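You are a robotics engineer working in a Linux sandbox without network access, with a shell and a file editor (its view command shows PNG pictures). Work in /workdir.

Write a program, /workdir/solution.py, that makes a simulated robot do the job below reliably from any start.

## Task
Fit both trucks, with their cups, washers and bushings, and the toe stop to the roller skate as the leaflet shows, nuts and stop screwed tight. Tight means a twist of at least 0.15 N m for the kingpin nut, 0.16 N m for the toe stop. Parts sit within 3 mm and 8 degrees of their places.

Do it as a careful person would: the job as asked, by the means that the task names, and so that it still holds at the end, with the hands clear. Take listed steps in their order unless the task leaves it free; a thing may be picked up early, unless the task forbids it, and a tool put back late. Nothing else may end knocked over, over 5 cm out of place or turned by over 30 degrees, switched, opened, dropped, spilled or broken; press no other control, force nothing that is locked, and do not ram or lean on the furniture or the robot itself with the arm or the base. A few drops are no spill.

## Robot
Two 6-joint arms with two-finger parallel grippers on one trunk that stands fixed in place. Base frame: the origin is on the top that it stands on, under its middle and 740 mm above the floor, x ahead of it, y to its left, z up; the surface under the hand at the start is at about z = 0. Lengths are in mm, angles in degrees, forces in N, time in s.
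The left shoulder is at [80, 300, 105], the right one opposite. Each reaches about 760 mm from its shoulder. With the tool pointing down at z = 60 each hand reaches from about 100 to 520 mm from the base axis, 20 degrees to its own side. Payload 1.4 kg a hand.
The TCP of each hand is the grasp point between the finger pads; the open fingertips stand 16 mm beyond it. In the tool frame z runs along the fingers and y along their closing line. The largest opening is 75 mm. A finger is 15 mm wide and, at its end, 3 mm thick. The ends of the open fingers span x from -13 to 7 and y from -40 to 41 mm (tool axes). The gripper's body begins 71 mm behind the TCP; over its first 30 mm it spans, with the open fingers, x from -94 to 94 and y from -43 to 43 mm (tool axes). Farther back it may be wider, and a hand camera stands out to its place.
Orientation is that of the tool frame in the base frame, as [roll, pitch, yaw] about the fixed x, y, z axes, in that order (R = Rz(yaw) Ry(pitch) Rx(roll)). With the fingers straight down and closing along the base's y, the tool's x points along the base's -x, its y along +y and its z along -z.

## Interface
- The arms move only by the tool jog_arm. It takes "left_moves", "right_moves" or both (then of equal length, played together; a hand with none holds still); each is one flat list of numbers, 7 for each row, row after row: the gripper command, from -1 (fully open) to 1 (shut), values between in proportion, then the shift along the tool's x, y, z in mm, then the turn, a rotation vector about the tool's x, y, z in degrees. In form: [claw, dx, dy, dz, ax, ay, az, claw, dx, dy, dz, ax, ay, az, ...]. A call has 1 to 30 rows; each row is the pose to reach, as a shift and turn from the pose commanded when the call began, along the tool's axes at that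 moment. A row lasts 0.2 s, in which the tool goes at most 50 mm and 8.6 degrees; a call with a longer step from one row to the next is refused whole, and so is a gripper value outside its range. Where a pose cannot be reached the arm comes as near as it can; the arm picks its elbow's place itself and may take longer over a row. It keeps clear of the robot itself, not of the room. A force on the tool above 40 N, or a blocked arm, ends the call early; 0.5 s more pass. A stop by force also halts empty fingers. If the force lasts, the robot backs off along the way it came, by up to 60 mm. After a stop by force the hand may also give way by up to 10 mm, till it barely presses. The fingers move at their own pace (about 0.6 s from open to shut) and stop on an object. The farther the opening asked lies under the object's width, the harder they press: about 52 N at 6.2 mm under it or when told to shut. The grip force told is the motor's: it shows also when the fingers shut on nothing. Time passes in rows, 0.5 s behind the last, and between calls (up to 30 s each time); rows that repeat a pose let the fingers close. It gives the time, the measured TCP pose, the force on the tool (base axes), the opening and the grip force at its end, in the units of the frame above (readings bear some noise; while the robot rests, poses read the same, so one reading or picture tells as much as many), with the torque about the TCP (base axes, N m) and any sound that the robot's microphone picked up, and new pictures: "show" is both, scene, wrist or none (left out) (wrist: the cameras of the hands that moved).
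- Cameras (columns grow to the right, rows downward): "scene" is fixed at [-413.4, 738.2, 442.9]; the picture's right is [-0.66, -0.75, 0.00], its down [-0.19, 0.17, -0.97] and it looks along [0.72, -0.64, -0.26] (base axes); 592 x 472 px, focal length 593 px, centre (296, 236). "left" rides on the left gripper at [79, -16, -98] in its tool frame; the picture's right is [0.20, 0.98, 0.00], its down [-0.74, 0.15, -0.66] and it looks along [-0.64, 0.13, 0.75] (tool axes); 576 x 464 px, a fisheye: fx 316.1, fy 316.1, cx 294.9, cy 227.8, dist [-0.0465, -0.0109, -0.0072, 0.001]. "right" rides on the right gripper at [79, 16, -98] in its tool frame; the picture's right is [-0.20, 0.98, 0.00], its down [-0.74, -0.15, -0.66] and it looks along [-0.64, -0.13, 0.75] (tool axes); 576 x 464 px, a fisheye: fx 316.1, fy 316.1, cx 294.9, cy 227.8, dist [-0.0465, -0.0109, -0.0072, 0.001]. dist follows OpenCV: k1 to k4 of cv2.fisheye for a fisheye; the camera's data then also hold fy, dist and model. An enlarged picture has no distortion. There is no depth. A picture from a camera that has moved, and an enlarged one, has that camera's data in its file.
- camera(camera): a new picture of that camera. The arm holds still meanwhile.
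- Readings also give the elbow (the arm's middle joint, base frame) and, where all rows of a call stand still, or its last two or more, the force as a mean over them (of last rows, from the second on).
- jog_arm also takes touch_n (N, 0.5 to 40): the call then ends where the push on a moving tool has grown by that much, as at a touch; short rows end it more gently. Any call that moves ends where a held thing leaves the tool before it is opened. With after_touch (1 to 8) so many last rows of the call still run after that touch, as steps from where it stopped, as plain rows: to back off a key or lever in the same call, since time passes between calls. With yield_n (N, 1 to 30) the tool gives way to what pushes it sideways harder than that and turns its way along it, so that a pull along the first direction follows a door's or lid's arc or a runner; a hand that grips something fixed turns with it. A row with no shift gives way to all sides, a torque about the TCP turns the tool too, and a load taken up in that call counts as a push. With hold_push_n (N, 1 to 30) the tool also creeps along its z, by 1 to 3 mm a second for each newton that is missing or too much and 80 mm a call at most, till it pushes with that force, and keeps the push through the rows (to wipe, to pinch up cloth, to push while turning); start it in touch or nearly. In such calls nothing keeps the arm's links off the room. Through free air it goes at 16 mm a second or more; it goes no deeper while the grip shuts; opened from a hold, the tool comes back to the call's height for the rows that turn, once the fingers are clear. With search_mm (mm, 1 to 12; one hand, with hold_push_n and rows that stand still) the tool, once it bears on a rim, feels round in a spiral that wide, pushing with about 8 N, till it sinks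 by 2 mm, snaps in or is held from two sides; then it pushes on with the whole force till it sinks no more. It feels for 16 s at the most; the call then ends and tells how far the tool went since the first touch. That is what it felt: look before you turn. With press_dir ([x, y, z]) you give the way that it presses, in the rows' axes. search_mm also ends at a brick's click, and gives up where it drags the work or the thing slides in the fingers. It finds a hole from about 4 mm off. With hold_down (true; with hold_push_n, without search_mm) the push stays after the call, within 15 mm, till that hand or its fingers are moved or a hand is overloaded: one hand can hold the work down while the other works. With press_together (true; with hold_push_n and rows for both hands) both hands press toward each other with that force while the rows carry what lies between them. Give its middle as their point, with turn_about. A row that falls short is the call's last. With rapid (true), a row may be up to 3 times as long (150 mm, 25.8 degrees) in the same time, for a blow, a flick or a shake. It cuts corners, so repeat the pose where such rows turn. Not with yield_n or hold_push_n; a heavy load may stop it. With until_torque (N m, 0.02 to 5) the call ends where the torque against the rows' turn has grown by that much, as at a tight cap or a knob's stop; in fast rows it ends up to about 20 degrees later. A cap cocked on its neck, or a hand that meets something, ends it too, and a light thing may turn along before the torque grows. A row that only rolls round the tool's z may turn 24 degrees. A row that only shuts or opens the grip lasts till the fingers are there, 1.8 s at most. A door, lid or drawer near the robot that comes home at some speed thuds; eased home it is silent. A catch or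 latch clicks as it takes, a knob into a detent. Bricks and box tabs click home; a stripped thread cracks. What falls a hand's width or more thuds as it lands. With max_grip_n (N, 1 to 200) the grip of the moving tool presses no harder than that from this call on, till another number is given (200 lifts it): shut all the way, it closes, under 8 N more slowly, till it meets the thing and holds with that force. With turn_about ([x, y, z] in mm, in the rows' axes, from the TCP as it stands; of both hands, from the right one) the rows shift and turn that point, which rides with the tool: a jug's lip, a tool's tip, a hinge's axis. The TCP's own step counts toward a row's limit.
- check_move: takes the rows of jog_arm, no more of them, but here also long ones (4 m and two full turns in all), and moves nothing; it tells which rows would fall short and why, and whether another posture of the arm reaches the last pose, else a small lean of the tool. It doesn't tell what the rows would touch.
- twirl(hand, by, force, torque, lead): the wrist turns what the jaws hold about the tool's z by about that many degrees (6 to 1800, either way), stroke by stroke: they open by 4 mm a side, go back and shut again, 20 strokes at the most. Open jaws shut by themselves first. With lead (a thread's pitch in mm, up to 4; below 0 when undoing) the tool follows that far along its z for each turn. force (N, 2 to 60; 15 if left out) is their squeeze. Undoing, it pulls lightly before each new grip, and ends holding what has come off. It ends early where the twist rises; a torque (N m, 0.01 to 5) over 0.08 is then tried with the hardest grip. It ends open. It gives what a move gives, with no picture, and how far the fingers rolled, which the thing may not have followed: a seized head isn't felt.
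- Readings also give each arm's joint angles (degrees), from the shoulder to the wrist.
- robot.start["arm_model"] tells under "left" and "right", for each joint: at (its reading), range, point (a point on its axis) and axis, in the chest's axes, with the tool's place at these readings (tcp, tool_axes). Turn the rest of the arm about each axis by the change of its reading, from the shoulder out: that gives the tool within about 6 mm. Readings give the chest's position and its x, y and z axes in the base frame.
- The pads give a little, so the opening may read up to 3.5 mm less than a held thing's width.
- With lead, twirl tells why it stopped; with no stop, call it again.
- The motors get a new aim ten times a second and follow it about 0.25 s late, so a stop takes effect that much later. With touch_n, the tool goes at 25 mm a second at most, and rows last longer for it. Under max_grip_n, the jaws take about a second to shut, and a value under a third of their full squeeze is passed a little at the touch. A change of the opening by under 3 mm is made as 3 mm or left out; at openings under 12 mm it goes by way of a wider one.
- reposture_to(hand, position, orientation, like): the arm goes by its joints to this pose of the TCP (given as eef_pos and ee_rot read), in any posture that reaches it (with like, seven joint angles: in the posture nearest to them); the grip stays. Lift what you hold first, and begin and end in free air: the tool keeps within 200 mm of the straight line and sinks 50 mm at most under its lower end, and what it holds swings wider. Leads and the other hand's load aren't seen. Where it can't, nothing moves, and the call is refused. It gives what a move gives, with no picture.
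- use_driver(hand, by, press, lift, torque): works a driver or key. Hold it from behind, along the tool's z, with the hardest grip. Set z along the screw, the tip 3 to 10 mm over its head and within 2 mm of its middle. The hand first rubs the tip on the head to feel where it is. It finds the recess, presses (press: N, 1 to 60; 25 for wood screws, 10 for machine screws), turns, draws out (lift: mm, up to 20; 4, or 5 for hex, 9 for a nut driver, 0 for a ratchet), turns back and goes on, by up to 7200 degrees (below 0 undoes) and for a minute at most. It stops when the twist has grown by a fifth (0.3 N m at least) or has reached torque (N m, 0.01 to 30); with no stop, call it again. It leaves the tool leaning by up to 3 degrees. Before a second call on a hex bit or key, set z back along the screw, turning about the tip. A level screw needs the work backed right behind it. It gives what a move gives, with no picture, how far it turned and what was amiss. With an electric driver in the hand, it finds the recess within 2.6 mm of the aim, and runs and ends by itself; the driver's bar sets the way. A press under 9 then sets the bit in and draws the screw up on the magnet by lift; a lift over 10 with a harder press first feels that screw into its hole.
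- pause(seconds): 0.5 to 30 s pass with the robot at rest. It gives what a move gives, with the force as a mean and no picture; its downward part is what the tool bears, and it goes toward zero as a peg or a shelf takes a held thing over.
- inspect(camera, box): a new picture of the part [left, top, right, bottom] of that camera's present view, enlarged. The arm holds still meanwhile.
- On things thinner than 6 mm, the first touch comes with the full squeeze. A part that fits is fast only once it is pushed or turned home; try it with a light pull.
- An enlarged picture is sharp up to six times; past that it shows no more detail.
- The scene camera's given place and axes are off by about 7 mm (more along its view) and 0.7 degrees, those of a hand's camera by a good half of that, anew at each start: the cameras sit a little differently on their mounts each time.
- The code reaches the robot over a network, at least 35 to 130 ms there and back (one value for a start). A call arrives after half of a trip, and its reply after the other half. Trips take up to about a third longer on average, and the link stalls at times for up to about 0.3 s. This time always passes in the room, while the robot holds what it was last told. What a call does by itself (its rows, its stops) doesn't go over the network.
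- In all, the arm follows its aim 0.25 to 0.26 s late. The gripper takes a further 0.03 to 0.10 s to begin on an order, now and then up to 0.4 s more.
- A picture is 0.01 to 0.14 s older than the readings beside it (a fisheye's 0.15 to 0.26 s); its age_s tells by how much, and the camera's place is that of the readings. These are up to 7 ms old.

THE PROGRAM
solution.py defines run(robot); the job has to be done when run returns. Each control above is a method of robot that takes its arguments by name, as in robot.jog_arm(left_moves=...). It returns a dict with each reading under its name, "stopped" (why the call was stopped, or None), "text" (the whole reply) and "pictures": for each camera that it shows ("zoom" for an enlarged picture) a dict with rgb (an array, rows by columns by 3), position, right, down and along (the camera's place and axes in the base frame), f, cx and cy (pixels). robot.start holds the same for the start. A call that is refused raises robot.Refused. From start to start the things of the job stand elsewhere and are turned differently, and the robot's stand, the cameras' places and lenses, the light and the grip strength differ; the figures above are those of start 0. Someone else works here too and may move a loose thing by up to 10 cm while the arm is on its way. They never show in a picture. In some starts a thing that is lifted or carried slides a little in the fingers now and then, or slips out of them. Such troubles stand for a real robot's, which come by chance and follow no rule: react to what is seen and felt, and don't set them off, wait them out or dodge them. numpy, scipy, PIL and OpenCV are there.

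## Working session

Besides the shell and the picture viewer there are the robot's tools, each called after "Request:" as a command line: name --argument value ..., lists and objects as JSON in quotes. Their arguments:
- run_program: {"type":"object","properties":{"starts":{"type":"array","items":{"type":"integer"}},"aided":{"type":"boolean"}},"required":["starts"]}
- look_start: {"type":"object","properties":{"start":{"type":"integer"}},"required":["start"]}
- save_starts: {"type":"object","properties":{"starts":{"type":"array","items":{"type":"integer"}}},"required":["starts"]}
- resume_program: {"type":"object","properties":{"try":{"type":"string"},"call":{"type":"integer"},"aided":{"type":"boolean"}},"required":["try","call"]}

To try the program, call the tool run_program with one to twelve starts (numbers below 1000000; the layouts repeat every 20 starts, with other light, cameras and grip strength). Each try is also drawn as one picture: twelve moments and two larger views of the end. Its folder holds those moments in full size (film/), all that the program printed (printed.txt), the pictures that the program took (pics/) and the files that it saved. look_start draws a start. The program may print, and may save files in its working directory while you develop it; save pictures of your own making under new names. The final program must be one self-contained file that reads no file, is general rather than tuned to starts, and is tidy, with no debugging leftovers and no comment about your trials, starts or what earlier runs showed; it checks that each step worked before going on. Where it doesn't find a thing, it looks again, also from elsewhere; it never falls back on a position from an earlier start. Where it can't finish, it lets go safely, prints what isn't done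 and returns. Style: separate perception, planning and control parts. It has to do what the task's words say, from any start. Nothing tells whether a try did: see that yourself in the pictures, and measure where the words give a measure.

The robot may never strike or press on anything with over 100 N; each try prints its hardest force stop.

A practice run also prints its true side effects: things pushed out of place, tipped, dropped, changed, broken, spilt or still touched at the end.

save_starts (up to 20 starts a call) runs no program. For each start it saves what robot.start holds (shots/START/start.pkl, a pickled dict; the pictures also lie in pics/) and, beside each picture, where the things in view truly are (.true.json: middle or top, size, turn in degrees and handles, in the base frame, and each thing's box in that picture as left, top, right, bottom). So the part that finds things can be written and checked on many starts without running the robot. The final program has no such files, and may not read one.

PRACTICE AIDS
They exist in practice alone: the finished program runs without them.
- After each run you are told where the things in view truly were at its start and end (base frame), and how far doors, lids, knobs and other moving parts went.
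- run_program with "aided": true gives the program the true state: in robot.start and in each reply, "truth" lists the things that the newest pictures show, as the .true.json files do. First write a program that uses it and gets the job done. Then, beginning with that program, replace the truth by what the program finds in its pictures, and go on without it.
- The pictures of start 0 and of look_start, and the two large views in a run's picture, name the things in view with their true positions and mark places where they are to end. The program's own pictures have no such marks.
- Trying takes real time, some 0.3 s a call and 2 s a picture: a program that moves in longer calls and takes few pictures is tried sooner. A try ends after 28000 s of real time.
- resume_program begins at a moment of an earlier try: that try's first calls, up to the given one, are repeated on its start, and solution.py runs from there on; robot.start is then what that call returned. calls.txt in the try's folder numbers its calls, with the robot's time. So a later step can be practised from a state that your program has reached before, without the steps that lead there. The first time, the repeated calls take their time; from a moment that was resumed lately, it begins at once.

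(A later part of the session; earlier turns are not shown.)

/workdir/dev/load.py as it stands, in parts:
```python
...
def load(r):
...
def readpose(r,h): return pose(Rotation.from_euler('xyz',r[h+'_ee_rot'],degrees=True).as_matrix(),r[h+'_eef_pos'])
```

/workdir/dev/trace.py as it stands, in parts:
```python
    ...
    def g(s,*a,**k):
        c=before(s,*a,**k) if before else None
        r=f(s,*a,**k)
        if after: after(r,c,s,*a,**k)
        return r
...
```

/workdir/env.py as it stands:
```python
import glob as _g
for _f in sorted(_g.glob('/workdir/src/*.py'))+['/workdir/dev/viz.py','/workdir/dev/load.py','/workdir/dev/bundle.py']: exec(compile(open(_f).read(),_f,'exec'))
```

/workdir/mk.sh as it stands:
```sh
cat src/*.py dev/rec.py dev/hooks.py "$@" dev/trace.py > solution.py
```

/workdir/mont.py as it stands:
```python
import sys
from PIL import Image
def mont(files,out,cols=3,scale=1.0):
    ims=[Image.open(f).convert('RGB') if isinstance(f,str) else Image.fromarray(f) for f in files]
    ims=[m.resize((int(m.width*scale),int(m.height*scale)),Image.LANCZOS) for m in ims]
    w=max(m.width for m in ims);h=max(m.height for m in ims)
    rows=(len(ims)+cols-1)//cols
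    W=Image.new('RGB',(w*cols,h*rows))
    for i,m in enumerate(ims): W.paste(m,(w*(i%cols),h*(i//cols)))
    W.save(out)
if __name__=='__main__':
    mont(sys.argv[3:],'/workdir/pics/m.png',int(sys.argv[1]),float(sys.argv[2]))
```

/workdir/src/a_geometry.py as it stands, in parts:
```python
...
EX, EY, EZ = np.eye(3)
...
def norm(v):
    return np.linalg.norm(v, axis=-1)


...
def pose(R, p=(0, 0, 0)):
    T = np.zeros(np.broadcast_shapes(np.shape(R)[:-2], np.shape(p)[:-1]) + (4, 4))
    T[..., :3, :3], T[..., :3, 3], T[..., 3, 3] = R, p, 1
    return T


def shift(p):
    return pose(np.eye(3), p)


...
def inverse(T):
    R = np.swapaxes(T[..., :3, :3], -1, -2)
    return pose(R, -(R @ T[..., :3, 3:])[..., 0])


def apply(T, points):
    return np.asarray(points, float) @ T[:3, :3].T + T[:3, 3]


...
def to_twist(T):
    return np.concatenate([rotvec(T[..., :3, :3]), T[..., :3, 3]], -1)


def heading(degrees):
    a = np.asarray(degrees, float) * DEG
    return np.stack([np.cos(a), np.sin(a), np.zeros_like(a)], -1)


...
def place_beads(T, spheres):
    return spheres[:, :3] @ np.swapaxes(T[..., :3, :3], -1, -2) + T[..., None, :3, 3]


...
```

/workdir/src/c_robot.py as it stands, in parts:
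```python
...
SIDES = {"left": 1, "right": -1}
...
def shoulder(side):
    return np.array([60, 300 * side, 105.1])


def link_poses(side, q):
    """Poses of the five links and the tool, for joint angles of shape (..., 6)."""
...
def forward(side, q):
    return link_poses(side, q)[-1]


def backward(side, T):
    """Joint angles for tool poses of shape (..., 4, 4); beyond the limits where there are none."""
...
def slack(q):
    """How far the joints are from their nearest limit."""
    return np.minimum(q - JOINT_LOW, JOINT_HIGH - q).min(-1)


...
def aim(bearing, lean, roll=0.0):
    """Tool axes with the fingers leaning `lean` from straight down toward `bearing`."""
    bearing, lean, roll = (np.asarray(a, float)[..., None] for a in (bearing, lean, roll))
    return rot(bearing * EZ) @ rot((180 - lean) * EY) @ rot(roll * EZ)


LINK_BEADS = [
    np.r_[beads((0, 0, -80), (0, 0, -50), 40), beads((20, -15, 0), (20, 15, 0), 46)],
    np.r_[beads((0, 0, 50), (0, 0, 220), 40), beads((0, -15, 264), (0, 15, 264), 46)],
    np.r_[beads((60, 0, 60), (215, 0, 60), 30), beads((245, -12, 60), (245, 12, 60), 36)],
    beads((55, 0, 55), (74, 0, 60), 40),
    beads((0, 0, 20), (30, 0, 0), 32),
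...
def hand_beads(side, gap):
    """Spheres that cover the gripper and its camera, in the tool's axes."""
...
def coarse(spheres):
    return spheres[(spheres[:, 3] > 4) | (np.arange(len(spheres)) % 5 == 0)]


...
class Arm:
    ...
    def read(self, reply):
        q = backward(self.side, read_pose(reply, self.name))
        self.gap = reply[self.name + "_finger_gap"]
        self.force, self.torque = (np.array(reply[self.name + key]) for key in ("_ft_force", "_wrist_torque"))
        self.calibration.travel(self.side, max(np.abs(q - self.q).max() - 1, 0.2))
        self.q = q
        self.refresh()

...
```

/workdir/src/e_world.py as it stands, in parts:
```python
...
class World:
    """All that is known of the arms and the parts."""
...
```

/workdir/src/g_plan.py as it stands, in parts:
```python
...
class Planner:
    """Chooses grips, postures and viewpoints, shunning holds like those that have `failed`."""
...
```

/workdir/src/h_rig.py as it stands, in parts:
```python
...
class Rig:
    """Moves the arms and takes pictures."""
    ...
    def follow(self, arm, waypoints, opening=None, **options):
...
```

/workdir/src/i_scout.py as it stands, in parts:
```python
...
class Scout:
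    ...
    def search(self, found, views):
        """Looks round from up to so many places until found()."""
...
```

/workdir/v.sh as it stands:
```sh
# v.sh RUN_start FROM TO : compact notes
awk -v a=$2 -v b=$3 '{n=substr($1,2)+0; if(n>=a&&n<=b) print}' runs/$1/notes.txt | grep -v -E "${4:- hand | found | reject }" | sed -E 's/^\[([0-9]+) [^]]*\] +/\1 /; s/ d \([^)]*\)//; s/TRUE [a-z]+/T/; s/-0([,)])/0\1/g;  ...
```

```bash
cd /workdir && grep -E "TROUBLE" runs/017_start40/notes.txt | head -5| cut -c1-190;  sh v.sh 017_start40 628 684; sh v.sh 017_start55 365 440
```

```text
[90 148s 391] TROUBLE the right arm was stopped: stopped in row 4 (right hand): the held thing left the tool; the commanded pose is now the measured one fit place travel follow
[241 412s 906] TROUBLE a bushing lies otherwise than it seemed fit fetch pick confirm
[652 1149s 2787] TROUBLE the right arm was stopped: out of reach fetch pick slide follow
[657 1155s 2797] TROUBLE the right arm was stopped: out of reach fetch pick slide follow
[662 1164s 2810] TROUBLE the right arm was stopped: out of reach fetch pick slide follow
631 stroke .29 114 108 F (-2,-1,0) M .22 20.7
632 seen (.31) (.6) nut(.0,39.2,245.4) t1 T(0,0,1) t0
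638 stroke .29 114 59 F (0,-5,0) M .36 19.5
639 WIDE l False .33 (.0,.0,.0)
639 seen () () nut(.0,39.0,245.8) t0 T(0,0,0) t0
642 stroke .29 114 23 F (-1,-2,3) M .29 19.5
645 seen (.39) (.5) nut(.3,39.1,246.3) t0 T(0,0,0) t0
645 STEP front nut
645 PICK nut(-139.5,254.7,12.8) t53 right cost 6.3 lean 46 w22 o36 
650 part .63 nut(-139.4,254.0,11.5) t50 T(0,0,0) t50
652 TROUBLE the right arm was stopped: out of reach fetch pick slide follow
652 PICK nut(-139.4,254.0,11.5) t50 right cost 8.1 lean 46 w22 o36 
655 part .60 nut(-139.8,254.0,11.1) t50 T(1,0,0) t50
657 TROUBLE the right arm was stopped: out of reach fetch pick slide follow
657 PICK nut(-139.8,254.0,11.1) t50 right cost 9.0 lean 75 w22 o36 
660 part .40 nut(-139.2,253.7,11.8) t49 T(0,0,-1) t50
662 TROUBLE the right arm was stopped: out of reach fetch pick slide follow
663 PICK nut(-139.2,253.7,11.8) t49 right cost 10.9 lean 75 w22 o36 
667 part .37 nut(-138.7,252.9,12.1) t49 T(0,1,-1) t50
671 part .53 nut(-139.2,253.9,12.2) t49 T(0,0,-1) t50
675 held 20.7 (.2,.0,.2,.3,.0,-0.9) (.10,.07,.07,.02,.01,.04)
680 WIDE l True .38 (3.6,.3,-1.7)
680 seen (.51,.39) (.5,.4) nut(.9,-29.9,268.4) t1 T(0,0,0) t1
683 WIDE l True .36 (-2.2,-0.1,.5)
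683 seen (.46,.31) (.5,.4) nut(.4,-28.4,260.9) t1 T(0,-1,0) t1
367 seen (.41,.65) (.4,.5) bus(1.7,38.5,270.3) t1 T(0,-1,0) t2
373 seen (.40,.59) (.4,.5) bus(.4,39.8,262.1) t0 T(0,0,0) t1
379 seen (.42,.53) (.4,.5) bus(-0.1,39.5,261.6) t0 T(0,0,-1) t1
382 seen (.32,.51) (.4,.5) bus(-0.0,40.0,252.5) t0 T(0,0,0) t1
383 letgo bus(.3,39.5,247.0) t0 F (1,2,2) 19.8
387 seen (.43,.56) (.4,.5) bus(-0.2,39.7,232.2) t1 T(0,0,0) t0
387 STEP front upper bushing
387 PICK bus(-147.5,337.5,8.8) t91 left cost 8.3 lean 75 w21 o35 
391 part .64 bus(-147.8,337.1,10.5) t90 T(0,0,0) t90
394 part .61 bus(-147.3,336.3,10.6) t90 T(-1,1,-1) t90
398 TROUBLE the left arm was stopped: out of reach fetch pick trim follow
399 PICK bus(-147.3,336.3,10.6) t90 right cost 13.2 lean 88 w21 o28 
403 part .66 bus(-148.2,336.9,11.7) t91 T(0,0,-2) t90
405 TROUBLE the right arm was stopped: out of reach fetch pick slide follow
406 PICK bus(-148.2,336.9,11.7) t91 right cost 13.6 lean 88 w21 o35 
409 part .53 bus(-147.8,336.8,11.5) t89 T(0,0,-1) t90
411 TROUBLE the right arm was stopped: out of reach fetch pick slide follow
412 PICK bus(-147.8,336.8,11.5) t89 right cost 15.6 lean 88 w21 o35 
415 part .40 bus(-148.2,336.7,12.1) t89 T(0,0,-2) t90
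417 TROUBLE the right arm was stopped: out of reach fetch pick slide follow
418 PICK bus(-148.2,336.7,12.1) t89 right cost 17.0 lean 75 w21 o28 
421 part .62 bus(-149.7,336.2,14.0) t91 T(2,1,-4) t90
425 part .63 bus(-147.9,336.0,14.5) t91 T(0,1,-5) t90
429 letgo bus(-147.4,337.3,15.1) t91 F (0,0,3) .0
430 LOSE bus(-147.4,337.3,15.1) t91
430 TROUBLE the right arm doesn't reach that far recover rise slide follow
435 PICK bus(-153.6,348.7,9.4) t89 right cost 16.1 lean 90 w12 o26 DETOUR (-135,-405,12)
438 TROUBLE the right arm was stopped: out of reach pick approach travel follow
438 PICK bus(-153.6,348.7,9.4) t91 right cost 16.9 lean 90 w12 o26 DETOUR (-5,-179,22)
438 TROUBLE the left arm has no way to go pick approach make_way travel
438 PICK bus(-153.6,348.7,9.4) t91 left cost 15.6 lean 90 w12 o26 DETOUR (-123,449,12)
438 TROUBLE the right arm has no way to go pick approach make_way travel
438 TROUBLE the front upper bushing couldn't be fitted <module> run run fit
438 TROUBLE the right arm has no way to go run withdraw make_way travel
438 TROUBLE the left arm has no way to go run withdraw make_way travel
438 TROUBLE the right arm has no way to go run withdraw make_way travel
438 CRASH Traceback (most recent call last):
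```

```bash
cd /workdir && cat dev/rec.py | head -40; cat > a2.py <<'E'
exec(open('env.py').read())
exec(open('dev/load.py').read())
np.set_printoptions(precision=0,suppress=True,linewidth=200)
for s in (40,41,43,44,47,48,51,53,55,57):
    L=load('runs/017_start%d'%s)
    for i,e in enumerate(L):
        r=e['r']
        if isinstance(r,dict) and ('out of reach' in r['text'] or 'short' in r['text']):
            t=[l for l in r['text'].split('\n') if 'reach' in l or 'short' in l]
            print(s,i,e.get('name'),np.array(r['left_joint angles']),np.array(r['right_joint angles']),str(t)[:260])
E
python3 a2.py
```

```text
import pickle as _pk, time as _tm, traceback as _tb, os as _os
np.set_printoptions(precision=2,suppress=True,linewidth=200)
_T0=_tm.time()
class Rec:
    me=None
    def __init__(s,robot):
        s._r=robot;s.start=robot.start;s.Refused=robot.Refused;s.n=0;s.f=open('log.pkl','wb');s.t=0;s.truth={};Rec.me=s;s.tag=None;s._put('start',{},robot.start)
    def _put(s,name,kw,r):
        if isinstance(r,dict):
            s.t=r.get('time_s',s.t);s.truth=r.get('truth',s.truth);true_board()
            r=dict(r,pictures={c:dict(p,rgb=cv2.imencode('.png',p['rgb'],[cv2.IMWRITE_PNG_COMPRESSION,1])[1] if KEEP else (p['rgb'].shape,int(p['rgb'].astype(np.int64).sum()))) for c,p in (r.get('pictures') or {}).items()})
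        _pk.dump(dict(n=s.n,name=name,kw=kw,r=r,tag=s.tag),s.f);s.f.flush()
    def __getattr__(s,name):
        def call(**kw):
            s.n+=1
            try: r=getattr(s._r,name)(**kw)
            except s.Refused as e:
                s._put(name,kw,str(e));note('REFUSED',name,e);raise
            s._put(name,kw,r);return r
        return call
KEEP=False
def note(*a):
    with open('notes.txt','a') as f: print('[%d %.0fs %.0f]'%(Rec.me.n,Rec.me.t,_tm.time()-_T0),*a,file=f)
40 648 jog_arm [ -9. -30.   0. 110.  75.  91.   0.] [ 87.  49.   0.  42.  65. 104. -63.] ['right hand out of reach, approached as far as the arm can: row 2 (row 2: the arm would meet the other arm; short by 15.0 mm and 3.0 degrees)']
40 651 jog_arm [ -9. -30.   0. 110.  75.  91.   0.] [ 87.  49.   0.  42.  64. 104. -63.] ['right hand out of reach, approached as far as the arm can: row 1 (row 1: the arm would meet the other arm; short by 11.0 mm and 2.0 degrees)']
40 653 jog_arm [ -9. -30.   0. 110.  75.  91.   0.] [ 87.  49.   0.  42.  64. 104. -63.] ['right hand out of reach, approached as far as the arm can: row 1 (row 1: the arm would meet the other arm; short by 13.0 mm and 3.0 degrees)']
40 656 jog_arm [ -9. -30.   0. 110.  75.  91.   0.] [ 87.  49.   0.  42.  64. 104. -63.] ['right hand out of reach, approached as far as the arm can: row 1 (row 1: the arm would meet the other arm; short by 14.0 mm and 0.0 degrees)']
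40 661 jog_arm [ -9. -30.   0. 110.  75.  91.   0.] [ 75.  52.   0.  40.  66.  66. -82.] ['right hand out of reach, approached as far as the arm can: row 2 (row 2: the arm would meet the other arm; short by 4.0 mm and 0.0 degrees)']
48 394 jog_arm [-10. -30.   0. 110.  75.  90.   0.] [ 83.  46.   0.  48.  46.  91. -56.] ['right hand out of reach, approached as far as the arm can: row 12 (row 12: the arm would meet the other arm; short by 3.0 mm and 1.0 degrees)']
55 395 jog_arm [  0.  -2.   0. 136.  64.  86. -27.] [-10.   0.   0.  95.  75.  90.   0.] ["left hand out of reach, approached as far as the arm can: row 6 (row 6: the arm would meet the robot's body; short by 3.0 mm and 0.0 degrees)"]
55 396 jog_arm [  0.  -2.   0. 136.  64.  86. -27.] [-10.   0.   0.  95.  75.  90.   0.] ["left hand out of reach, approached as far as the arm can: row 1 (row 1: the arm would meet the robot's body; short by 4.0 mm and 0.0 degrees)"]
55 397 jog_arm [  0.  -2.   0. 136.  64.  86. -27.] [-10.   0.   0.  95.  75.  90.   0.] ["left hand out of reach, approached as far as the arm can: row 1 (row 1: the arm would meet the robot's body; short by 3.0 mm and 0.0 degrees)"]
55 404 jog_arm [-10. -30.   0. 110.  75.  90.  -0.] [74. 51.  0. 44. 63. 88. 97.] ['right hand out of reach, approached as far as the arm can: row 2 (row 2: the arm would meet the other arm; short by 5.0 mm and 0.0 degrees)']
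55 410 jog_arm [-10. -30.   0. 110.  75.  90.  -0.] [74. 51.  0. 42. 64. 90. 97.] ['right hand out of reach, approached as far as the arm can: row 2 (row 2: the arm would meet the other arm; short by 11.0 mm and 0.0 degrees)']
55 416 jog_arm [-10. -30.   0. 110.  75.  90.  -0.] [75. 51.  0. 41. 65. 90. 97.] ['right hand out of reach, approached as far as the arm can: row 2 (row 2: the arm would meet the other arm; short by 11.0 mm and 0.0 degrees)']
55 437 jog_arm [-10. -30.   0. 110.  75.  90.  -0.] [77. 45.  0. 55. 37. 86. 15.] ['right hand out of reach, approached as far as the arm can: row 17 (row 17: the arm would meet the other arm; short by 10.0 mm and 7.0 degrees)']
```

```bash
cd /workdir && cat > a2.py <<'E'
exec(open('env.py').read())
exec(open('dev/load.py').read())
np.set_printoptions(precision=0,suppress=True,linewidth=200)
def groups(side,q,gap):
    L=link_poses(side,q);G=LINK_BEADS+[hand_beads(side,gap)]
    return [(place_beads(T,g),g[:,3],g[:,:3]) for T,g in zip(L,G)]
def near(A,B):
    d=norm(A[0][:,None]-B[0][None])-A[1][:,None]-B[1];i,j=np.unravel_index(d.argmin(),d.shape);return d[i,j],A[2][i],B[2][j]
for s,ii in ((40,(648,651,661,670,671)),(48,(394,)),(55,(395,404,410,424,425,437))):
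    L=load('runs/017_start%d'%s)
    for i in ii:
        r=L[i]['r'];ql,qr=[backward(sd,readpose(r,h)) for h,sd in SIDES.items()]
        A,B=groups(1,ql,r['left_finger_gap']),groups(-1,qr,r['right_finger_gap'])
        D=sorted([(*near(a,b),i,j) for i,a in enumerate(A) for j,b in enumerate(B)],key=lambda t:t[0])[:3]
        print(s,i,np.array(r['left_eef_pos']),np.array(r['right_eef_pos']),*['| L%d-R%d %.0f %s %s'%(i,j,d,a,b) for d,a,b,i,j in D])
        if i==395: print(near(A[5],A[0]),near(A[5],A[1]),near(A[3],A[0]))
E
python3 a2.py
```

```text
40 648 [238. 332. 201.] [167. 236. 122.] | L5-R3 2 [  86.  -17. -106.] [74.  0. 60.] | L1-R5 6 [ 0.  0. 84.] [-80. -17. -82.] | L0-R5 13 [ 20. -15.   0.] [-76.  32. -52.]
40 651 [238. 332. 201.] [168. 236. 122.] | L5-R3 2 [  86.  -17. -106.] [74.  0. 60.] | L1-R5 7 [ 0.  0. 84.] [-80. -17. -82.] | L0-R5 12 [ 20. -15.   0.] [-76.  32. -52.]
40 661 [238. 332. 201.] [176. 252.  89.] | L5-R3 -4 [ -8. -34. -82.] [74.  0. 60.] | L5-R5 27 [  83.  -17. -103.] [-80. -34. -82.] | L0-R5 31 [ 20. -15.   0.] [-76. -32. -52.]
40 670 [164. 448. 202.] [182. 263.  47.] | L0-R5 10 [ 20. -15.   0.] [-76. -32. -52.] | L1-R5 34 [ 0.  0. 50.] [-76. -32. -52.] | L5-R3 76 [  86.  -17. -106.] [74.  0. 60.]Traceback (most recent call last):
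  File "/workdir/a2.py", line 12, in <module>
    r=L[i]['r'];ql,qr=[backward(sd,readpose(r,h)) for h,sd in SIDES.items()]
                                   ~~~~~~~~^^^^^
  File "<string>", line 22, in readpose
KeyError: 'left_ee_rot'
```

View /workdir/runs/017_start55/film.png

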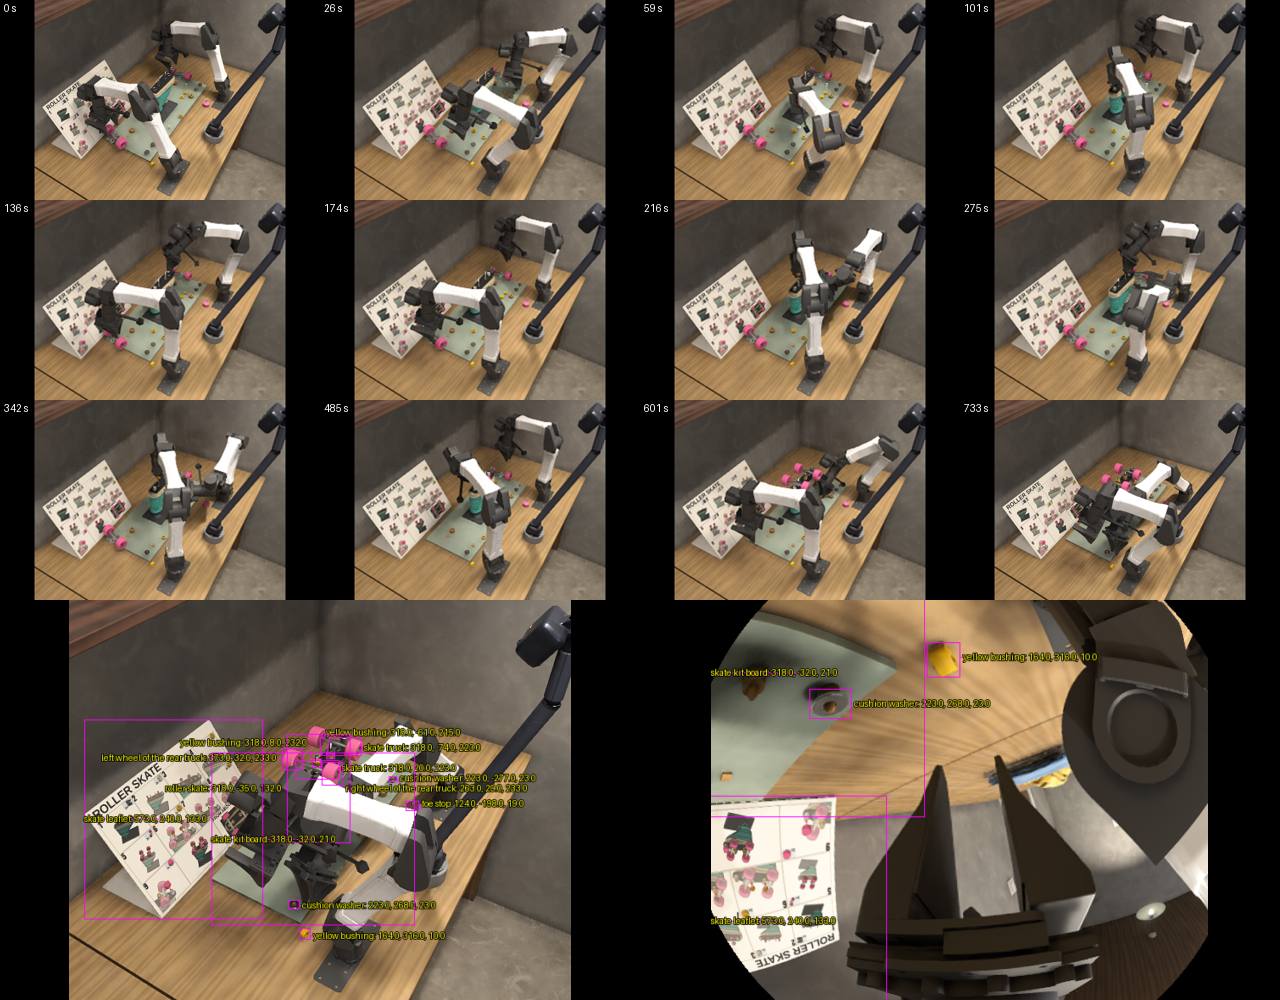

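```bash
cd /workdir && cat > x6.py <<'E'
def run(robot):
    w=World(robot.start);rig=Rig(robot,w,Planner(w));rng=np.random.default_rng(0);out=[]
    def groups(side,q,gap):
        L=link_poses(side,q);G=LINK_BEADS+[coarse(hand_beads(side,gap))]
        return [(place_beads(T,g),g[:,3]) for T,g in zip(L,G)]
    def near(A,B): return (norm(A[0][:,None]-B[0][None])-A[1][:,None]-B[1]).min()
    def probe(arm,q,pre,gap):
        P=forward(arm.side,np.r_[np.linspace(backward(arm.side,arm.goal),pre,7)[1:],[q]]);t=to_twist(inverse(arm.goal)@P)
        rows=np.c_[np.full(len(t),1-2*gap/75),t[:,3:],t[:,:3]]
        try: return robot.check_move(**{arm.name+'_moves':rows.ravel().tolist()})['text']
        except robot.Refused as e: return 'REF '+str(e)
    for arm in w.arms: rig.follow(arm,[np.array([-10,0,95,75,90,0.])]*3,35)
    for arm in w.arms:
        n=0
        while n<220:
            a=rng.uniform(-60,60);p=shoulder(arm.side)*(1,1,0)+heading(a)*rng.uniform(75,170)+EZ*rng.uniform(10,90)
            T=pose(aim(rng.uniform(0,360),rng.uniform(0,60),rng.uniform(0,360)),p);q=backward(arm.side,T);pre=backward(arm.side,shift(heading(a)*70+EZ*30)@T)
            if slack(q)<2 or slack(pre)<2 or (place_beads(T,hand_beads(arm.side,35))[:,2]-hand_beads(arm.side,35)[:,3]).min()<0: continue
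            G=groups(arm.side,q,35);g=min(near(G[5],G[0]),near(G[5],G[1]))
            if -22<g<22: out.append(('self',arm.side,q,None,probe(arm,q,pre,35)));n+=1
    left,arm=w.arms;rig.follow(left,[np.array([-70,-10,90,75,90,0.])]*3);rig.follow(arm,[np.array([-10,0,45,75,90,0.]),np.array([60,10,45,60,90,0.])]);n=0
    while n<150:
        p=np.array([rng.uniform(110,220),rng.uniform(180,350),rng.uniform(10,90)])
        T=pose(aim(rng.uniform(0,360),rng.uniform(0,70),rng.uniform(0,360)),p);q=backward(-1,T);pre=backward(-1,shift((50,-50,30))@T)
        if slack(q)<2 or slack(pre)<2 or (place_beads(T,hand_beads(arm.side,35))[:,2]-hand_beads(arm.side,35)[:,3]).min()<0: continue
        G=groups(-1,q,35);H=groups(1,left.q,35);g=min(near(a,b) for a in G[2:] for b in H[:2])
        if -22<g<22: out.append(('other',-1,q,left.q,probe(arm,q,pre,35)));n+=1
    _pk.dump(out,open('probe.pkl','wb'))
E
sh mk.sh x6.py
```

```text
(no output)
```

Request:
run_program --starts '[2]' --aided true

```text
start 2: the program ran to its end; ended at 70 s after 594 calls; force stops 0; side effects: none; picture: runs/018_start2/film.png
truly, at the start (base frame, mm): pivot cup middle [273.0, 96.0, 20.0], turned 69.0 degrees; cushion washer middle [273.0, 263.0, 23.0], turned -90.0 degrees; yellow bushing middle [275.0, 218.0, 18.0], turned 66.0 degrees; skate truck middle [413.0, 253.0, 32.0], turned 90.0 degrees; yellow bushing middle [328.0, 339.0, 18.0], turned 39.0 degrees; cushion washer middle [273.0, 318.0, 23.0], turned -90.0 degrees; pivot cup middle [285.0, -95.0, 20.0], turned -113.0 degrees; cushion washer middle [273.0, -227.0, 23.0], turned -90.0 degrees; yellow bushing middle [426.0, -349.0, 6.0], turned 151.0 degrees; skate truck middle [413.0, -227.0, 32.0],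 turned -90.0 degrees; yellow bushing middle [219.0, -263.0, 10.0], turned 102.0 degrees; cushion washer middle [273.0, -282.0, 23.0], turned -90.0 degrees; kingpin nut middle [240.0, 44.0, 18.0], turned -85.0 degrees; kingpin nut middle [258.0, 158.0, 18.0], turned -23.0 degrees; toe stop middle [261.0, -34.0, 31.0], turned 54.0 degrees; right wheel of the rear truck middle [358.0, 264.0, 42.0], turned to -0.0 degrees (shut 0.0, open 360.0)
truly, at the end (base frame, mm): pivot cup middle [273.0, 96.0, 20.0], turned 69.0 degrees; cushion washer middle [273.0, 263.0, 23.0], turned -90.0 degrees; yellow bushing middle [275.0, 218.0, 18.0], turned 66.0 degrees; skate truck middle [413.0, 253.0, 32.0], turned 90.0 degrees; yellow bushing middle [328.0, 339.0, 18.0], turned 39.0 degrees; cushion washer middle [273.0, 318.0, 23.0], turned -90.0 degrees; pivot cup middle [285.0, -95.0, 20.0], turned -113.0 degrees; cushion washer middle [273.0, -227.0, 23.0], turned -90.0 degrees; yellow bushing middle [219.0, -263.0, 10.0], turned 102.0 degrees; cushion washer middle [273.0, -282.0, 23.0], turned -90.0 degrees; kingpin nut middle [240.0, 44.0, 18.0], turned -85.0 degrees; kingpin nut middle [258.0, 158.0, 18.0], turned -23.0 degrees; toe stop middle [261.0, -34.0, 31.0], turned 54.0 degrees; roller skate middle [368.0, 15.0, 132.0], turned -90.0 degrees; right wheel of the rear truck middle [358.0, 264.0, 42.0], turned to -0.0 degrees (shut 0.0, open 360.0); skate kit board middle [368.0, 18.0, 21.0], turned -90.0 degrees
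truly, parts that move: right wheel of the rear truck turns from 0 (shut) to 360 (open) degrees: -0 at the start, -0 to -0 on the way, -0 at the end; left wheel of the front truck turns from 0 (shut) to 360 (open) degrees: -0 at the start, -0 to -0 on the way, -0 at the end
```

```bash
cd /workdir && cat > a2.py <<'E'
exec(open('env.py').read())
import pickle,re,collections
np.set_printoptions(precision=0,suppress=True,linewidth=200)
D=pickle.load(open('runs/018_start2/probe.pkl','rb'))
C=collections.Counter(re.sub(r'[-\d.]+','#',d[4])[:170] for d in D)
for k,v in C.most_common(6): print(v,k)
def groups(side,q,gap):
    L=link_poses(side,q);G=LINK_BEADS+[coarse(hand_beads(side,gap))]
    return [(place_beads(T,g),g[:,3],g[:,:3]) for T,g in zip(L,G)]
def near(A,B):
    d=norm(A[0][:,None]-B[0][None])-A[1][:,None]-B[1];i,j=np.unravel_index(d.argmin(),d.shape);return d[i,j],A[2][i],B[2][j]
R=collections.defaultdict(lambda:([],[]))
for kind,side,q,o,t in D:
    if re.search(r'row [1-6]',t) or 'REF' in t: continue
    G=groups(side,q,35);H=G if o is None else groups(1,o,75)
    d,a,b,i,j=min([(*near(G[i],H[j]),i,j) for i in ((5,) if o is None else (2,3,4,5)) for j in (0,1)],key=lambda t:t[0])
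    nm=i if i<5 else 'cam' if a[0]>20 else 'fing' if a[2]>-60 else 'palm' if a[2]>-90 else 'motor'
    R[kind,nm,j,b[2]<-10]['row 7' in t].append(d)
for k,(ok,bad) in sorted(R.items(),key=str): print(k,len(ok),len(bad),'ok min',np.sort(ok)[:6],'bad max',np.sort(bad)[-6:])
E
python3 a2.py
```

```text
357 every row is in reach
93 right hand would fall short: row # (row #: the arm would meet the robot's body; short by # mm and # degrees; no clear posture reaches the last pose from here; it does wit
55 left hand would fall short: row # (row #: the arm would meet the robot's body; short by # mm and # degrees; no clear posture reaches the last pose from here; it does with
35 right hand would fall short: row # (row #: the arm would meet the other arm; short by # mm and # degrees; no clear posture reaches the last pose from here; it does with t
18 right hand would fall short: row # (row #: the arm would meet the robot's body; short by # mm and # degrees; no clear posture reaches the last pose from here)
14 right hand would fall short: row # (row #: the arm would meet the other arm; short by # mm and # degrees; no clear posture reaches the last pose from here)
('other', 'cam', 0, np.False_) 7 4 ok min [-12. -12.  -2.   1.   1.  12.] bad max [-21. -15. -12.  15.]
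('other', 'cam', 0, np.True_) 1 2 ok min [5.] bad max [-11.   8.]
('other', 'cam', 1, np.False_) 9 7 ok min [-7. -1.  8. 11. 12. 17.] bad max [-19. -13. -13. -12.  -6.  10.]
('other', 'fing', 0, np.False_) 32 29 ok min [-10.  -8.  -4.  -2.  -1.   0.] bad max [ 2.  2.  3.  9. 13. 13.]
('other', 'fing', 0, np.True_) 2 8 ok min [18. 20.] bad max [ 0.  3.  5.  8. 11. 19.]
('other', 'fing', 1, np.False_) 2 2 ok min [11. 13.] bad max [-19. -11.]
('other', 'palm', 0, np.False_) 5 8 ok min [-4. -1. -0.  5. 15.] bad max [-18.  -9.  -6.  -6.  -1.  -1.]
('other', 'palm', 1, np.False_) 1 0 ok min [20.] bad max []
('other', 3, 1, np.False_) 14 17 ok min [-5. -4. -3.  1.  7.  7.] bad max [-6. -4. -3.  2.  2. 18.]
('self', 'cam', 0, np.False_) 63 34 ok min [-16. -13. -12. -12. -10.  -9.] bad max [-4. -4. -2.  0.  1. 11.]
('self', 'cam', 1, np.False_) 59 37 ok min [-13. -13.  -9.  -9.  -9.  -8.] bad max [-10.  -9.  -3.  -2.   0.  12.]
('self', 'fing', 0, np.False_) 96 57 ok min [-10. -10.  -8.  -8.  -8.  -7.] bad max [-0.  1.  5.  7.  7. 20.]
('self', 'palm', 0, np.False_) 66 24 ok min [-14. -10.  -8.  -5.  -5.  -3.] bad max [-7. -5. -0.  0.  6. 13.]
```

```bash
cd /workdir && grep -n "^def beads" -A8 src/a_geometry.py; cat > a2.py <<'E'
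exec(open('env.py').read())
import pickle,re,collections
from scipy.optimize import minimize
np.set_printoptions(precision=1,suppress=True,linewidth=200)
D=[d for d in pickle.load(open('runs/018_start2/probe.pkl','rb')) if not re.search(r'row [1-6]',d[4]) and 'REF' not in d[4]]
y=np.array(['row 7' in d[4] for d in D]);P0=[];P1=[];PB=[]
for kind,side,q,o,t in D:
    L=link_poses(side,q);H=L if o is None else link_poses(1,o);hb=coarse(hand_beads(side,35))
    c=np.r_[place_beads(L[5],hb),place_beads(L[3],LINK_BEADS[3])];rad=np.r_[hb[:,3],LINK_BEADS[3][:,3]]
    P0.append(apply(inverse(H[0]),c));P1.append(apply(inverse(H[1]),c));PB.append(c-shoulder(side if o is None else 1))
cls=np.r_[np.where(hb[:,0]>20,0,np.where(hb[:,2]>-60,1,2)),[3]*len(LINK_BEADS[3])]
P0,P1,PB=map(np.array,(P0,P1,PB))
def seg(P,a,b):
    a,b=np.array(a,float),np.array(b,float);t=np.clip((P-a)@(b-a)/((b-a)@(b-a)),0,1);return norm(P-a-t[...,None]*(b-a))
def gap(p,full=False):
    r=rad+np.r_[p[8:10],0,p[10]][cls]
    g=np.array([(seg(P0,(0,0,-105),(0,0,p[0]))-p[1]-r).min(1),(seg(P0,(p[2],-p[3],p[4]),(p[2],p[3],p[4]))-p[5]-r).min(1),(seg(P1,(0,0,p[6]),(0,0,220))-p[7]-r).min(1),
       (norm(np.maximum(np.abs(PB+(0,0,105))-p[11:14],0))-r).min(1)])
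    return g if full else g.min(0)
p0=np.array([-50,40,20,15,0,46,50,40,0,0,0,36,100,15.])
f=lambda p:np.logaddexp(0,np.where(y,1,-1)*gap(p)/1.5).clip(0,5).sum()+((p-p0)**2).sum()/400
p=minimize(f,p0,method='Powell').x
for x in (p0,p):
    g=gap(x);print(x,((g<0)!=y).sum(),'ok',np.sort(g[~y])[:10],'bad',np.sort(g[y])[-14:],np.bincount(gap(x,1).argmin(0)))
E
python3 a2.py
```

```text
219:def beads(a, b, radius):
220-    """Spheres (x, y, z, radius) that cover a capsule."""
221-    count = int(norm(np.subtract(a, b)) / max(radius, 3)) + 2
222-    return np.c_[np.linspace(a, b, count), np.full(count, radius)]
223-
224-
225-def place_beads(T, spheres):
226-    return spheres[:, :3] @ np.swapaxes(T[..., :3, :3], -1, -2) + T[..., None, :3, 3]
227-
[-50.  40.  20.  15.   0.  46.  50.  40.   0.   0.   0.  36. 100.  15.] 125 ok [-15.8 -13.8 -13.3 -13.  -12.9 -12.  -11.9 -11.8 -11.7 -10.9] bad [ 5.1  5.6  6.5  6.7  7.2  8.4  9.4 11.4 12.1 12.8 13.4 13.4 15.  17.1] [  8 423 145  10]
[-53.6  41.8  12.    2.8 -10.   47.4  37.8  30.9  -0.5   5.5   3.5  35.4  90.4  49.7] 48 ok [-15.3  -7.8  -4.5  -3.4  -3.3  -3.3  -3.1  -2.8  -2.3  -1.7] bad [ 1.7  1.8  2.2  2.7  2.7  3.3  4.1  6.2  6.2  8.5  9.5  9.9 11.2 12. ] [  4 361 138  83]
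```

```bash
cd /workdir && sh v.sh 017_start48 362 398 " hand | reject "| cut -c1-110 | head -30; sh v.sh 017_start53 370 405 | cut -c1-110;  sh v.sh 017_start44 505 560 | cut -c1-110
```

```text
363 seen (.35,.60) (.4,.6) bus(.1,38.6,261.2) t0 T(0,0,0) t0
366 seen (.30,.57) (.4,.6) bus(-0.9,39.3,252.3) t0 T(0,0,0) t0
367 letgo bus(-1.2,39.4,248.4) t0 F (0,1,1) 18.8
371 seen (.38,.52) (.5,.6) bus(.6,39.4,232.4) t2 T(0,0,0) t1
371 STEP front upper bushing
371 LOSE bus(-138.8,317.7,10.4) t48
371 TROUBLE no bushing can be reached run run fit fetch
374 found .69 bus(-139.3,317.5,11.5) t49 (.01) T(0,-1,0) t49
374 LOSE bus(-139.3,317.5,11.5) t49
374 TROUBLE no bushing can be reached run run fit fetch
377 found .81 bus(-138.7,317.0,12.4) t48 (.02) T(0,0,-1) t49
377 LOSE bus(-138.7,317.0,12.4) t48
377 TROUBLE no bushing can be reached run run fit fetch
380 found .84 bus(-138.9,317.0,12.4) t48 (.01) T(0,0,-1) t49
380 LOSE bus(-138.9,317.0,12.4) t48
380 TROUBLE no bushing can be reached run run fit fetch
383 found .74 bus(-138.9,317.0,11.9) t49 (.01) T(0,0,-1) t49
383 LOSE bus(-138.9,317.0,11.9) t49
383 TROUBLE no bushing can be reached run run fit fetch
386 found .59 bus(-139.5,317.2,10.8) t49 (.03) T(1,0,0) t49
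386 LOSE bus(-139.5,317.2,10.8) t49
386 TROUBLE no bushing can be reached run run fit fetch
389 found .82 bus(-138.8,317.7,12.2) t48 (.01) T(0,-1,-1) t49
389 LOSE bus(-138.8,317.7,12.2) t48
389 TROUBLE no bushing can be reached run run fit fetch
392 found .88 bus(-139.0,317.8,12.9) t47 (.02) T(0,-1,-2) t49
392 PICK bus(-139.0,317.8,12.9) t47 right cost 6.8 lean 53 w21 o35 
395 REFUSED reposture_to it found no way there; nothing moved
395 TROUBLE the right arm was stopped: out of reach pick approach travel follow
395 TROUBLE the front upper bushing couldn't be fitted <module> run run fit
372 part .66 bus(-140.1,-102.2,10.8) t51 T(1,0,0) t51
378 held 20.1 (-0.1,-0.1,.2,.3,-0.0,-0.8) (.01,.00,.01)
379 TROUBLE the left arm doesn't reach that far fit place settle follow
385 letgo bus(-1.8,269.4,18.3) t0 F (1,0,0) 20.1
389 part .76 bus(-2.1,269.6,18.4) t2 T(0,-1,0) t0
389 PICK bus(-2.1,269.6,18.4) t2 left cost 1.0 lean 40 w21 o35 
392 part .78 bus(-2.1,269.7,18.6) t2 T(0,-1,-1) t0
396 part .59 bus(-1.8,270.1,18.4) t1 T(0,-1,0) t0
402 held 18.8 (-0.2,-0.6,.2,-1.0,-0.1,-1.0) (.01,.00,.01,.01,.01,.01)
403 TROUBLE the left arm doesn't reach that far fit place settle follow
507 part .73 nut(86.2,286.5,17.2) t0 T(0,-2,1) t0
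507 PICK nut(86.2,286.5,17.2) t0 left cost 1.4 lean 40 w22 o36 
510 part .66 nut(86.3,286.8,17.3) t0 T(0,-2,1) t0
513 part .54 nut(87.0,287.8,17.8) t0 T(-1,-3,0) t0
517 held 20.5 (-0.1,.3,-0.1,-1.1,-0.0,-0.5) (.09,.09,.08,.10,.09,.10)
522 seen (.29,.35) (.6,.4) nut(-1.9,37.1,268.4) t1 T(0,0,1) t1
526 WIDE r False .33 (.0,.0,.0)
526 seen (.27) (.6) nut(1.4,39.8,259.8) t0 T(0,0,0) t0
526 WIDE r False .32 (.0,.0,.0)
526 seen (.27) (.6) nut(1.4,39.8,259.8) t0 T(0,0,0) t0
533 letgo nut(20.1,267.9,18.7) t1 F (1,0,2) 20.5
537 part .65 nut(19.5,267.2,16.5) t0 T(-1,-1,2) t0
537 PICK nut(19.5,267.2,16.5) t0 left cost 1.4 lean 40 w22 o36 
540 part .72 nut(20.1,267.0,17.0) t0 T(-1,-1,1) t0
544 part .63 nut(20.5,269.2,17.8) t0 T(-1,-3,0) t0
550 held 20.7 (.1,-0.2,.0,-0.9,.0,-1.1) (.09,.09,.08,.10,.09,.10,.08,.10,.07)
556 seen (.35,.39) (.6,.6) nut(-1.0,38.9,267.2) t1 T(0,0,0) t1
```

```bash
cd /workdir && sh v.sh 017_start47 300 670 " hand | reject | WIDE |seen |letgo" | cut -c1-110 | awk '/STEP front truck/{p=1} p'
```

```text
373 STEP front truck
373 PICK tru(71.6,-282.6,22.0) t26 right cost 4.7 lean 56 w15 o29 
381 part .31 tru(72.2,-282.2,21.1) t25 T(0,-1,-1) t26
381 LOSE tru(72.2,-282.2,21.1) t25
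381 TROUBLE a truck was moved fit fetch pick confirm
393 found .53 tru(71.4,-283.7,19.8) t26 () T(1,1,0) t26
398 PICK tru(71.4,-283.7,19.8) t26 right cost 6.5 lean 44 w15 o29 
403 part .28 tru(72.3,-282.5,20.6) t26 T(0,0,0) t26
403 LOSE tru(72.3,-282.5,20.6) t26
403 TROUBLE a truck was moved fit fetch pick confirm
416 found .45 bus(160.3,-237.3,7.4) t1 (.01) T(0,-1,-1) t180
434 found .51 tru(71.5,-282.3,20.5) t25 () T(1,-1,0) t26
437 PICK tru(71.5,-282.3,20.5) t25 right cost 8.1 lean 64 w15 o29 
442 part .34 tru(72.2,-282.4,21.2) t25 T(0,0,-1) t26
442 LOSE tru(72.2,-282.4,21.2) t25
442 TROUBLE a truck was moved fit fetch pick confirm
462 found .49 tru(70.7,-282.6,21.3) t26 () T(2,0,-1) t26
466 PICK tru(70.7,-282.6,21.3) t26 right cost 9.8 lean 44 w15 o29 
471 part .29 tru(70.9,-282.7,20.6) t26 T(2,0,-1) t26
471 LOSE tru(70.9,-282.7,20.6) t26
471 TROUBLE a truck was moved fit fetch pick confirm
481 found .48 tru(72.3,-282.0,20.3) t26 () T(0,-1,0) t26
486 PICK tru(72.3,-282.0,20.3) t26 left cost 10.6 lean 46 w23 o37 
490 part .61 tru(74.7,-282.9,19.2) t25 T(-2,0,1) t26
494 part .65 tru(74.0,-284.4,19.2) t25 T(-2,2,1) t26
500 held 23.2 (-0.1,-0.0,.0,-1.6,-0.0,-0.1) ()
521 STEP rear upper bushing
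521 PICK bus(160.3,-237.3,7.4) t1 right cost 5.0 lean 46 w21 o35 
524 LOSE bus(269.8,-40.6,10.9) t54
529 part .51 bus(159.9,-238.8,7.6) t2 T(0,1,-2) t180
533 part .32 bus(160.4,-237.8,7.3) t3 T(0,0,-1) t180
538 held 20.2 (.1,.6,.0,-0.3,.0,-0.6) (.01,.03,.03)
573 STEP front upper bushing
573 PICK bus(-143.3,-21.8,10.6) t87 left cost 6.5 lean 75 w21 o35 
577 part .45 bus(-143.0,-21.7,8.9) t88 T(0,0,1) t90
580 part .51 bus(-142.1,-21.6,10.1) t88 T(-1,0,0) t90
580 TROUBLE a bushing lies otherwise than it seemed fit fetch pick confirm
581 PICK bus(-148.7,-74.7,10.7) t90 right cost 10.2 lean 88 w21 o35 
587 part .36 bus(-148.4,-75.4,11.9) t90 T(-1,-2,-2) t90
587 LOSE bus(-148.4,-75.4,11.9) t90
587 TROUBLE a bushing was moved fit fetch pick confirm
588 LOSE bus(59.5,-319.5,6.0) t1
588 TROUBLE no bushing can be reached run run fit fetch
588 LOSE bus(86.7,-319.9,6.0) t1
588 TROUBLE no bushing can be reached run run fit fetch
610 found .75 bus(-148.6,-78.0,10.8) t89 (.02) T(0,1,-1) t90
610 PICK bus(-148.6,-78.0,10.8) t89 right cost 15.0 lean 88 w21 o35 
615 part .36 bus(-148.4,-75.3,12.2) t91 T(-1,-2,-2) t90
615 LOSE bus(-148.4,-75.3,12.2) t91
615 TROUBLE a bushing was moved fit fetch pick confirm
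618 found .52 bus(-148.7,-75.4,11.0) t90 (.02) T(0,-2,-1) t90
619 PICK bus(-148.7,-75.4,11.0) t90 right cost 18.0 lean 88 w21 o35 
623 part .33 bus(-148.4,-75.6,12.2) t90 T(-1,-1,-2) t90
623 LOSE bus(-148.4,-75.6,12.2) t90
623 TROUBLE a bushing was moved fit fetch pick confirm
632 found .57 bus(-148.9,-76.3,10.3) t90 (.01) T(0,-1,0) t90
635 PICK bus(-148.9,-76.3,10.3) t90 left cost 13.4 lean 90 w12 o26 DETOUR (-191,392,10)
640 part .67 bus(-148.9,-75.9,11.0) t90 T(0,-1,-1) t90
640 TROUBLE a bushing lies otherwise than it seemed fit fetch pick confirm
640 PICK bus(-142.1,-21.6,10.1) t88 left cost 5.2 lean 75 w21 o35 
643 part .50 bus(-143.0,-20.0,9.9) t88 T(0,-2,0) t90
647 part .47 bus(-142.5,-21.4,10.7) t88 T(-1,-1,-1) t90
652 held 19.8 (-0.1,-0.5,-0.2,-0.3,-0.0,-1.5) (.03,.04,.05,.03,.04)
666 TROUBLE the front upper bushing couldn't be fitted <module> run run fit
666 CRASH Traceback (most recent call last):
```

```bash
cd /workdir && grep -E "BOARD|found" runs/017_start47/notes.txt | grep -E "BOARD|bus|nut" | sed -E 's/^\[([0-9]+) [^]]*\] +/\1 /' | head -14 | cut -c1-120; cd runs/017_start47; ls ov_0381* ov_0403* ov_0587* ov_0647*; cd ../..; python3 mont.py 3 0.6 runs/017_start47/ov_0381_part0.jpg runs/017_start47/ov_0403_part0.jpg runs/017_start47/ov_0587_part0.jpg runs/017_start47/ov_0647_part0.jpg runs/017_start47/ov_0577_part0.jpg runs/017_start44/ov_0526_missr0.jpg
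```

```text
10 found 0.71 bus(-27.4,354.4,10.6) t91 (0.02) TRUE bus(0,-0,-1) t90
11 found 0.71 bus(-79.9,189.7,19.4) t1 (0.01) TRUE bus(1,0,-1) t0
12 found 0.54 nut(-110.5,84.3,19.9) t1 (0.11) TRUE nut(1,-0,-2) t0
13 found 0.46 bus(-143.3,-21.8,10.6) t87 (0.03) TRUE nut(0,-0,-1) t90
25 BOARD (314.2,114.4) (76.6,-15.1,-88.7) (73.4,15.2,-91.6)
31 found 0.57 bus(269.8,-40.6,10.9) t54 (0.00) TRUE bus(-110,-197,-5) t180
67 found 0.68 nut(-148.7,-74.7,10.7) t90 (0.05) TRUE bus(-0,-2,-1) t90
82 found 0.68 bus(76.8,-319.9,5.9) t2 (0.00) TRUE tru(-4,26,20) t26
97 found 0.66 bus(59.5,-319.5,6.0) t1 (0.00) TRUE tru(14,26,20) t26
105 found 0.63 bus(115.2,-319.8,6.1) t0 (0.00) TRUE tru(-42,26,20) t26
116 found 0.66 nut(-109.2,88.0,19.7) t1 (0.09) TRUE nut(0,-4,-2) t0
242 found 0.43 bus(86.7,-319.9,6.0) t1 (0.00) TRUE tru(-14,25,20) t26
416 found 0.45 bus(160.3,-237.3,7.4) t1 (0.01) TRUE bus(-0,-1,-1) t180
610 found 0.75 bus(-148.6,-78.0,10.8) t89 (0.02) TRUE bus(-0,1,-1) t90
ov_0381_part0.jpg
ov_0403_part0.jpg
ov_0587_part0.jpg
ov_0647_part0.jpg
```

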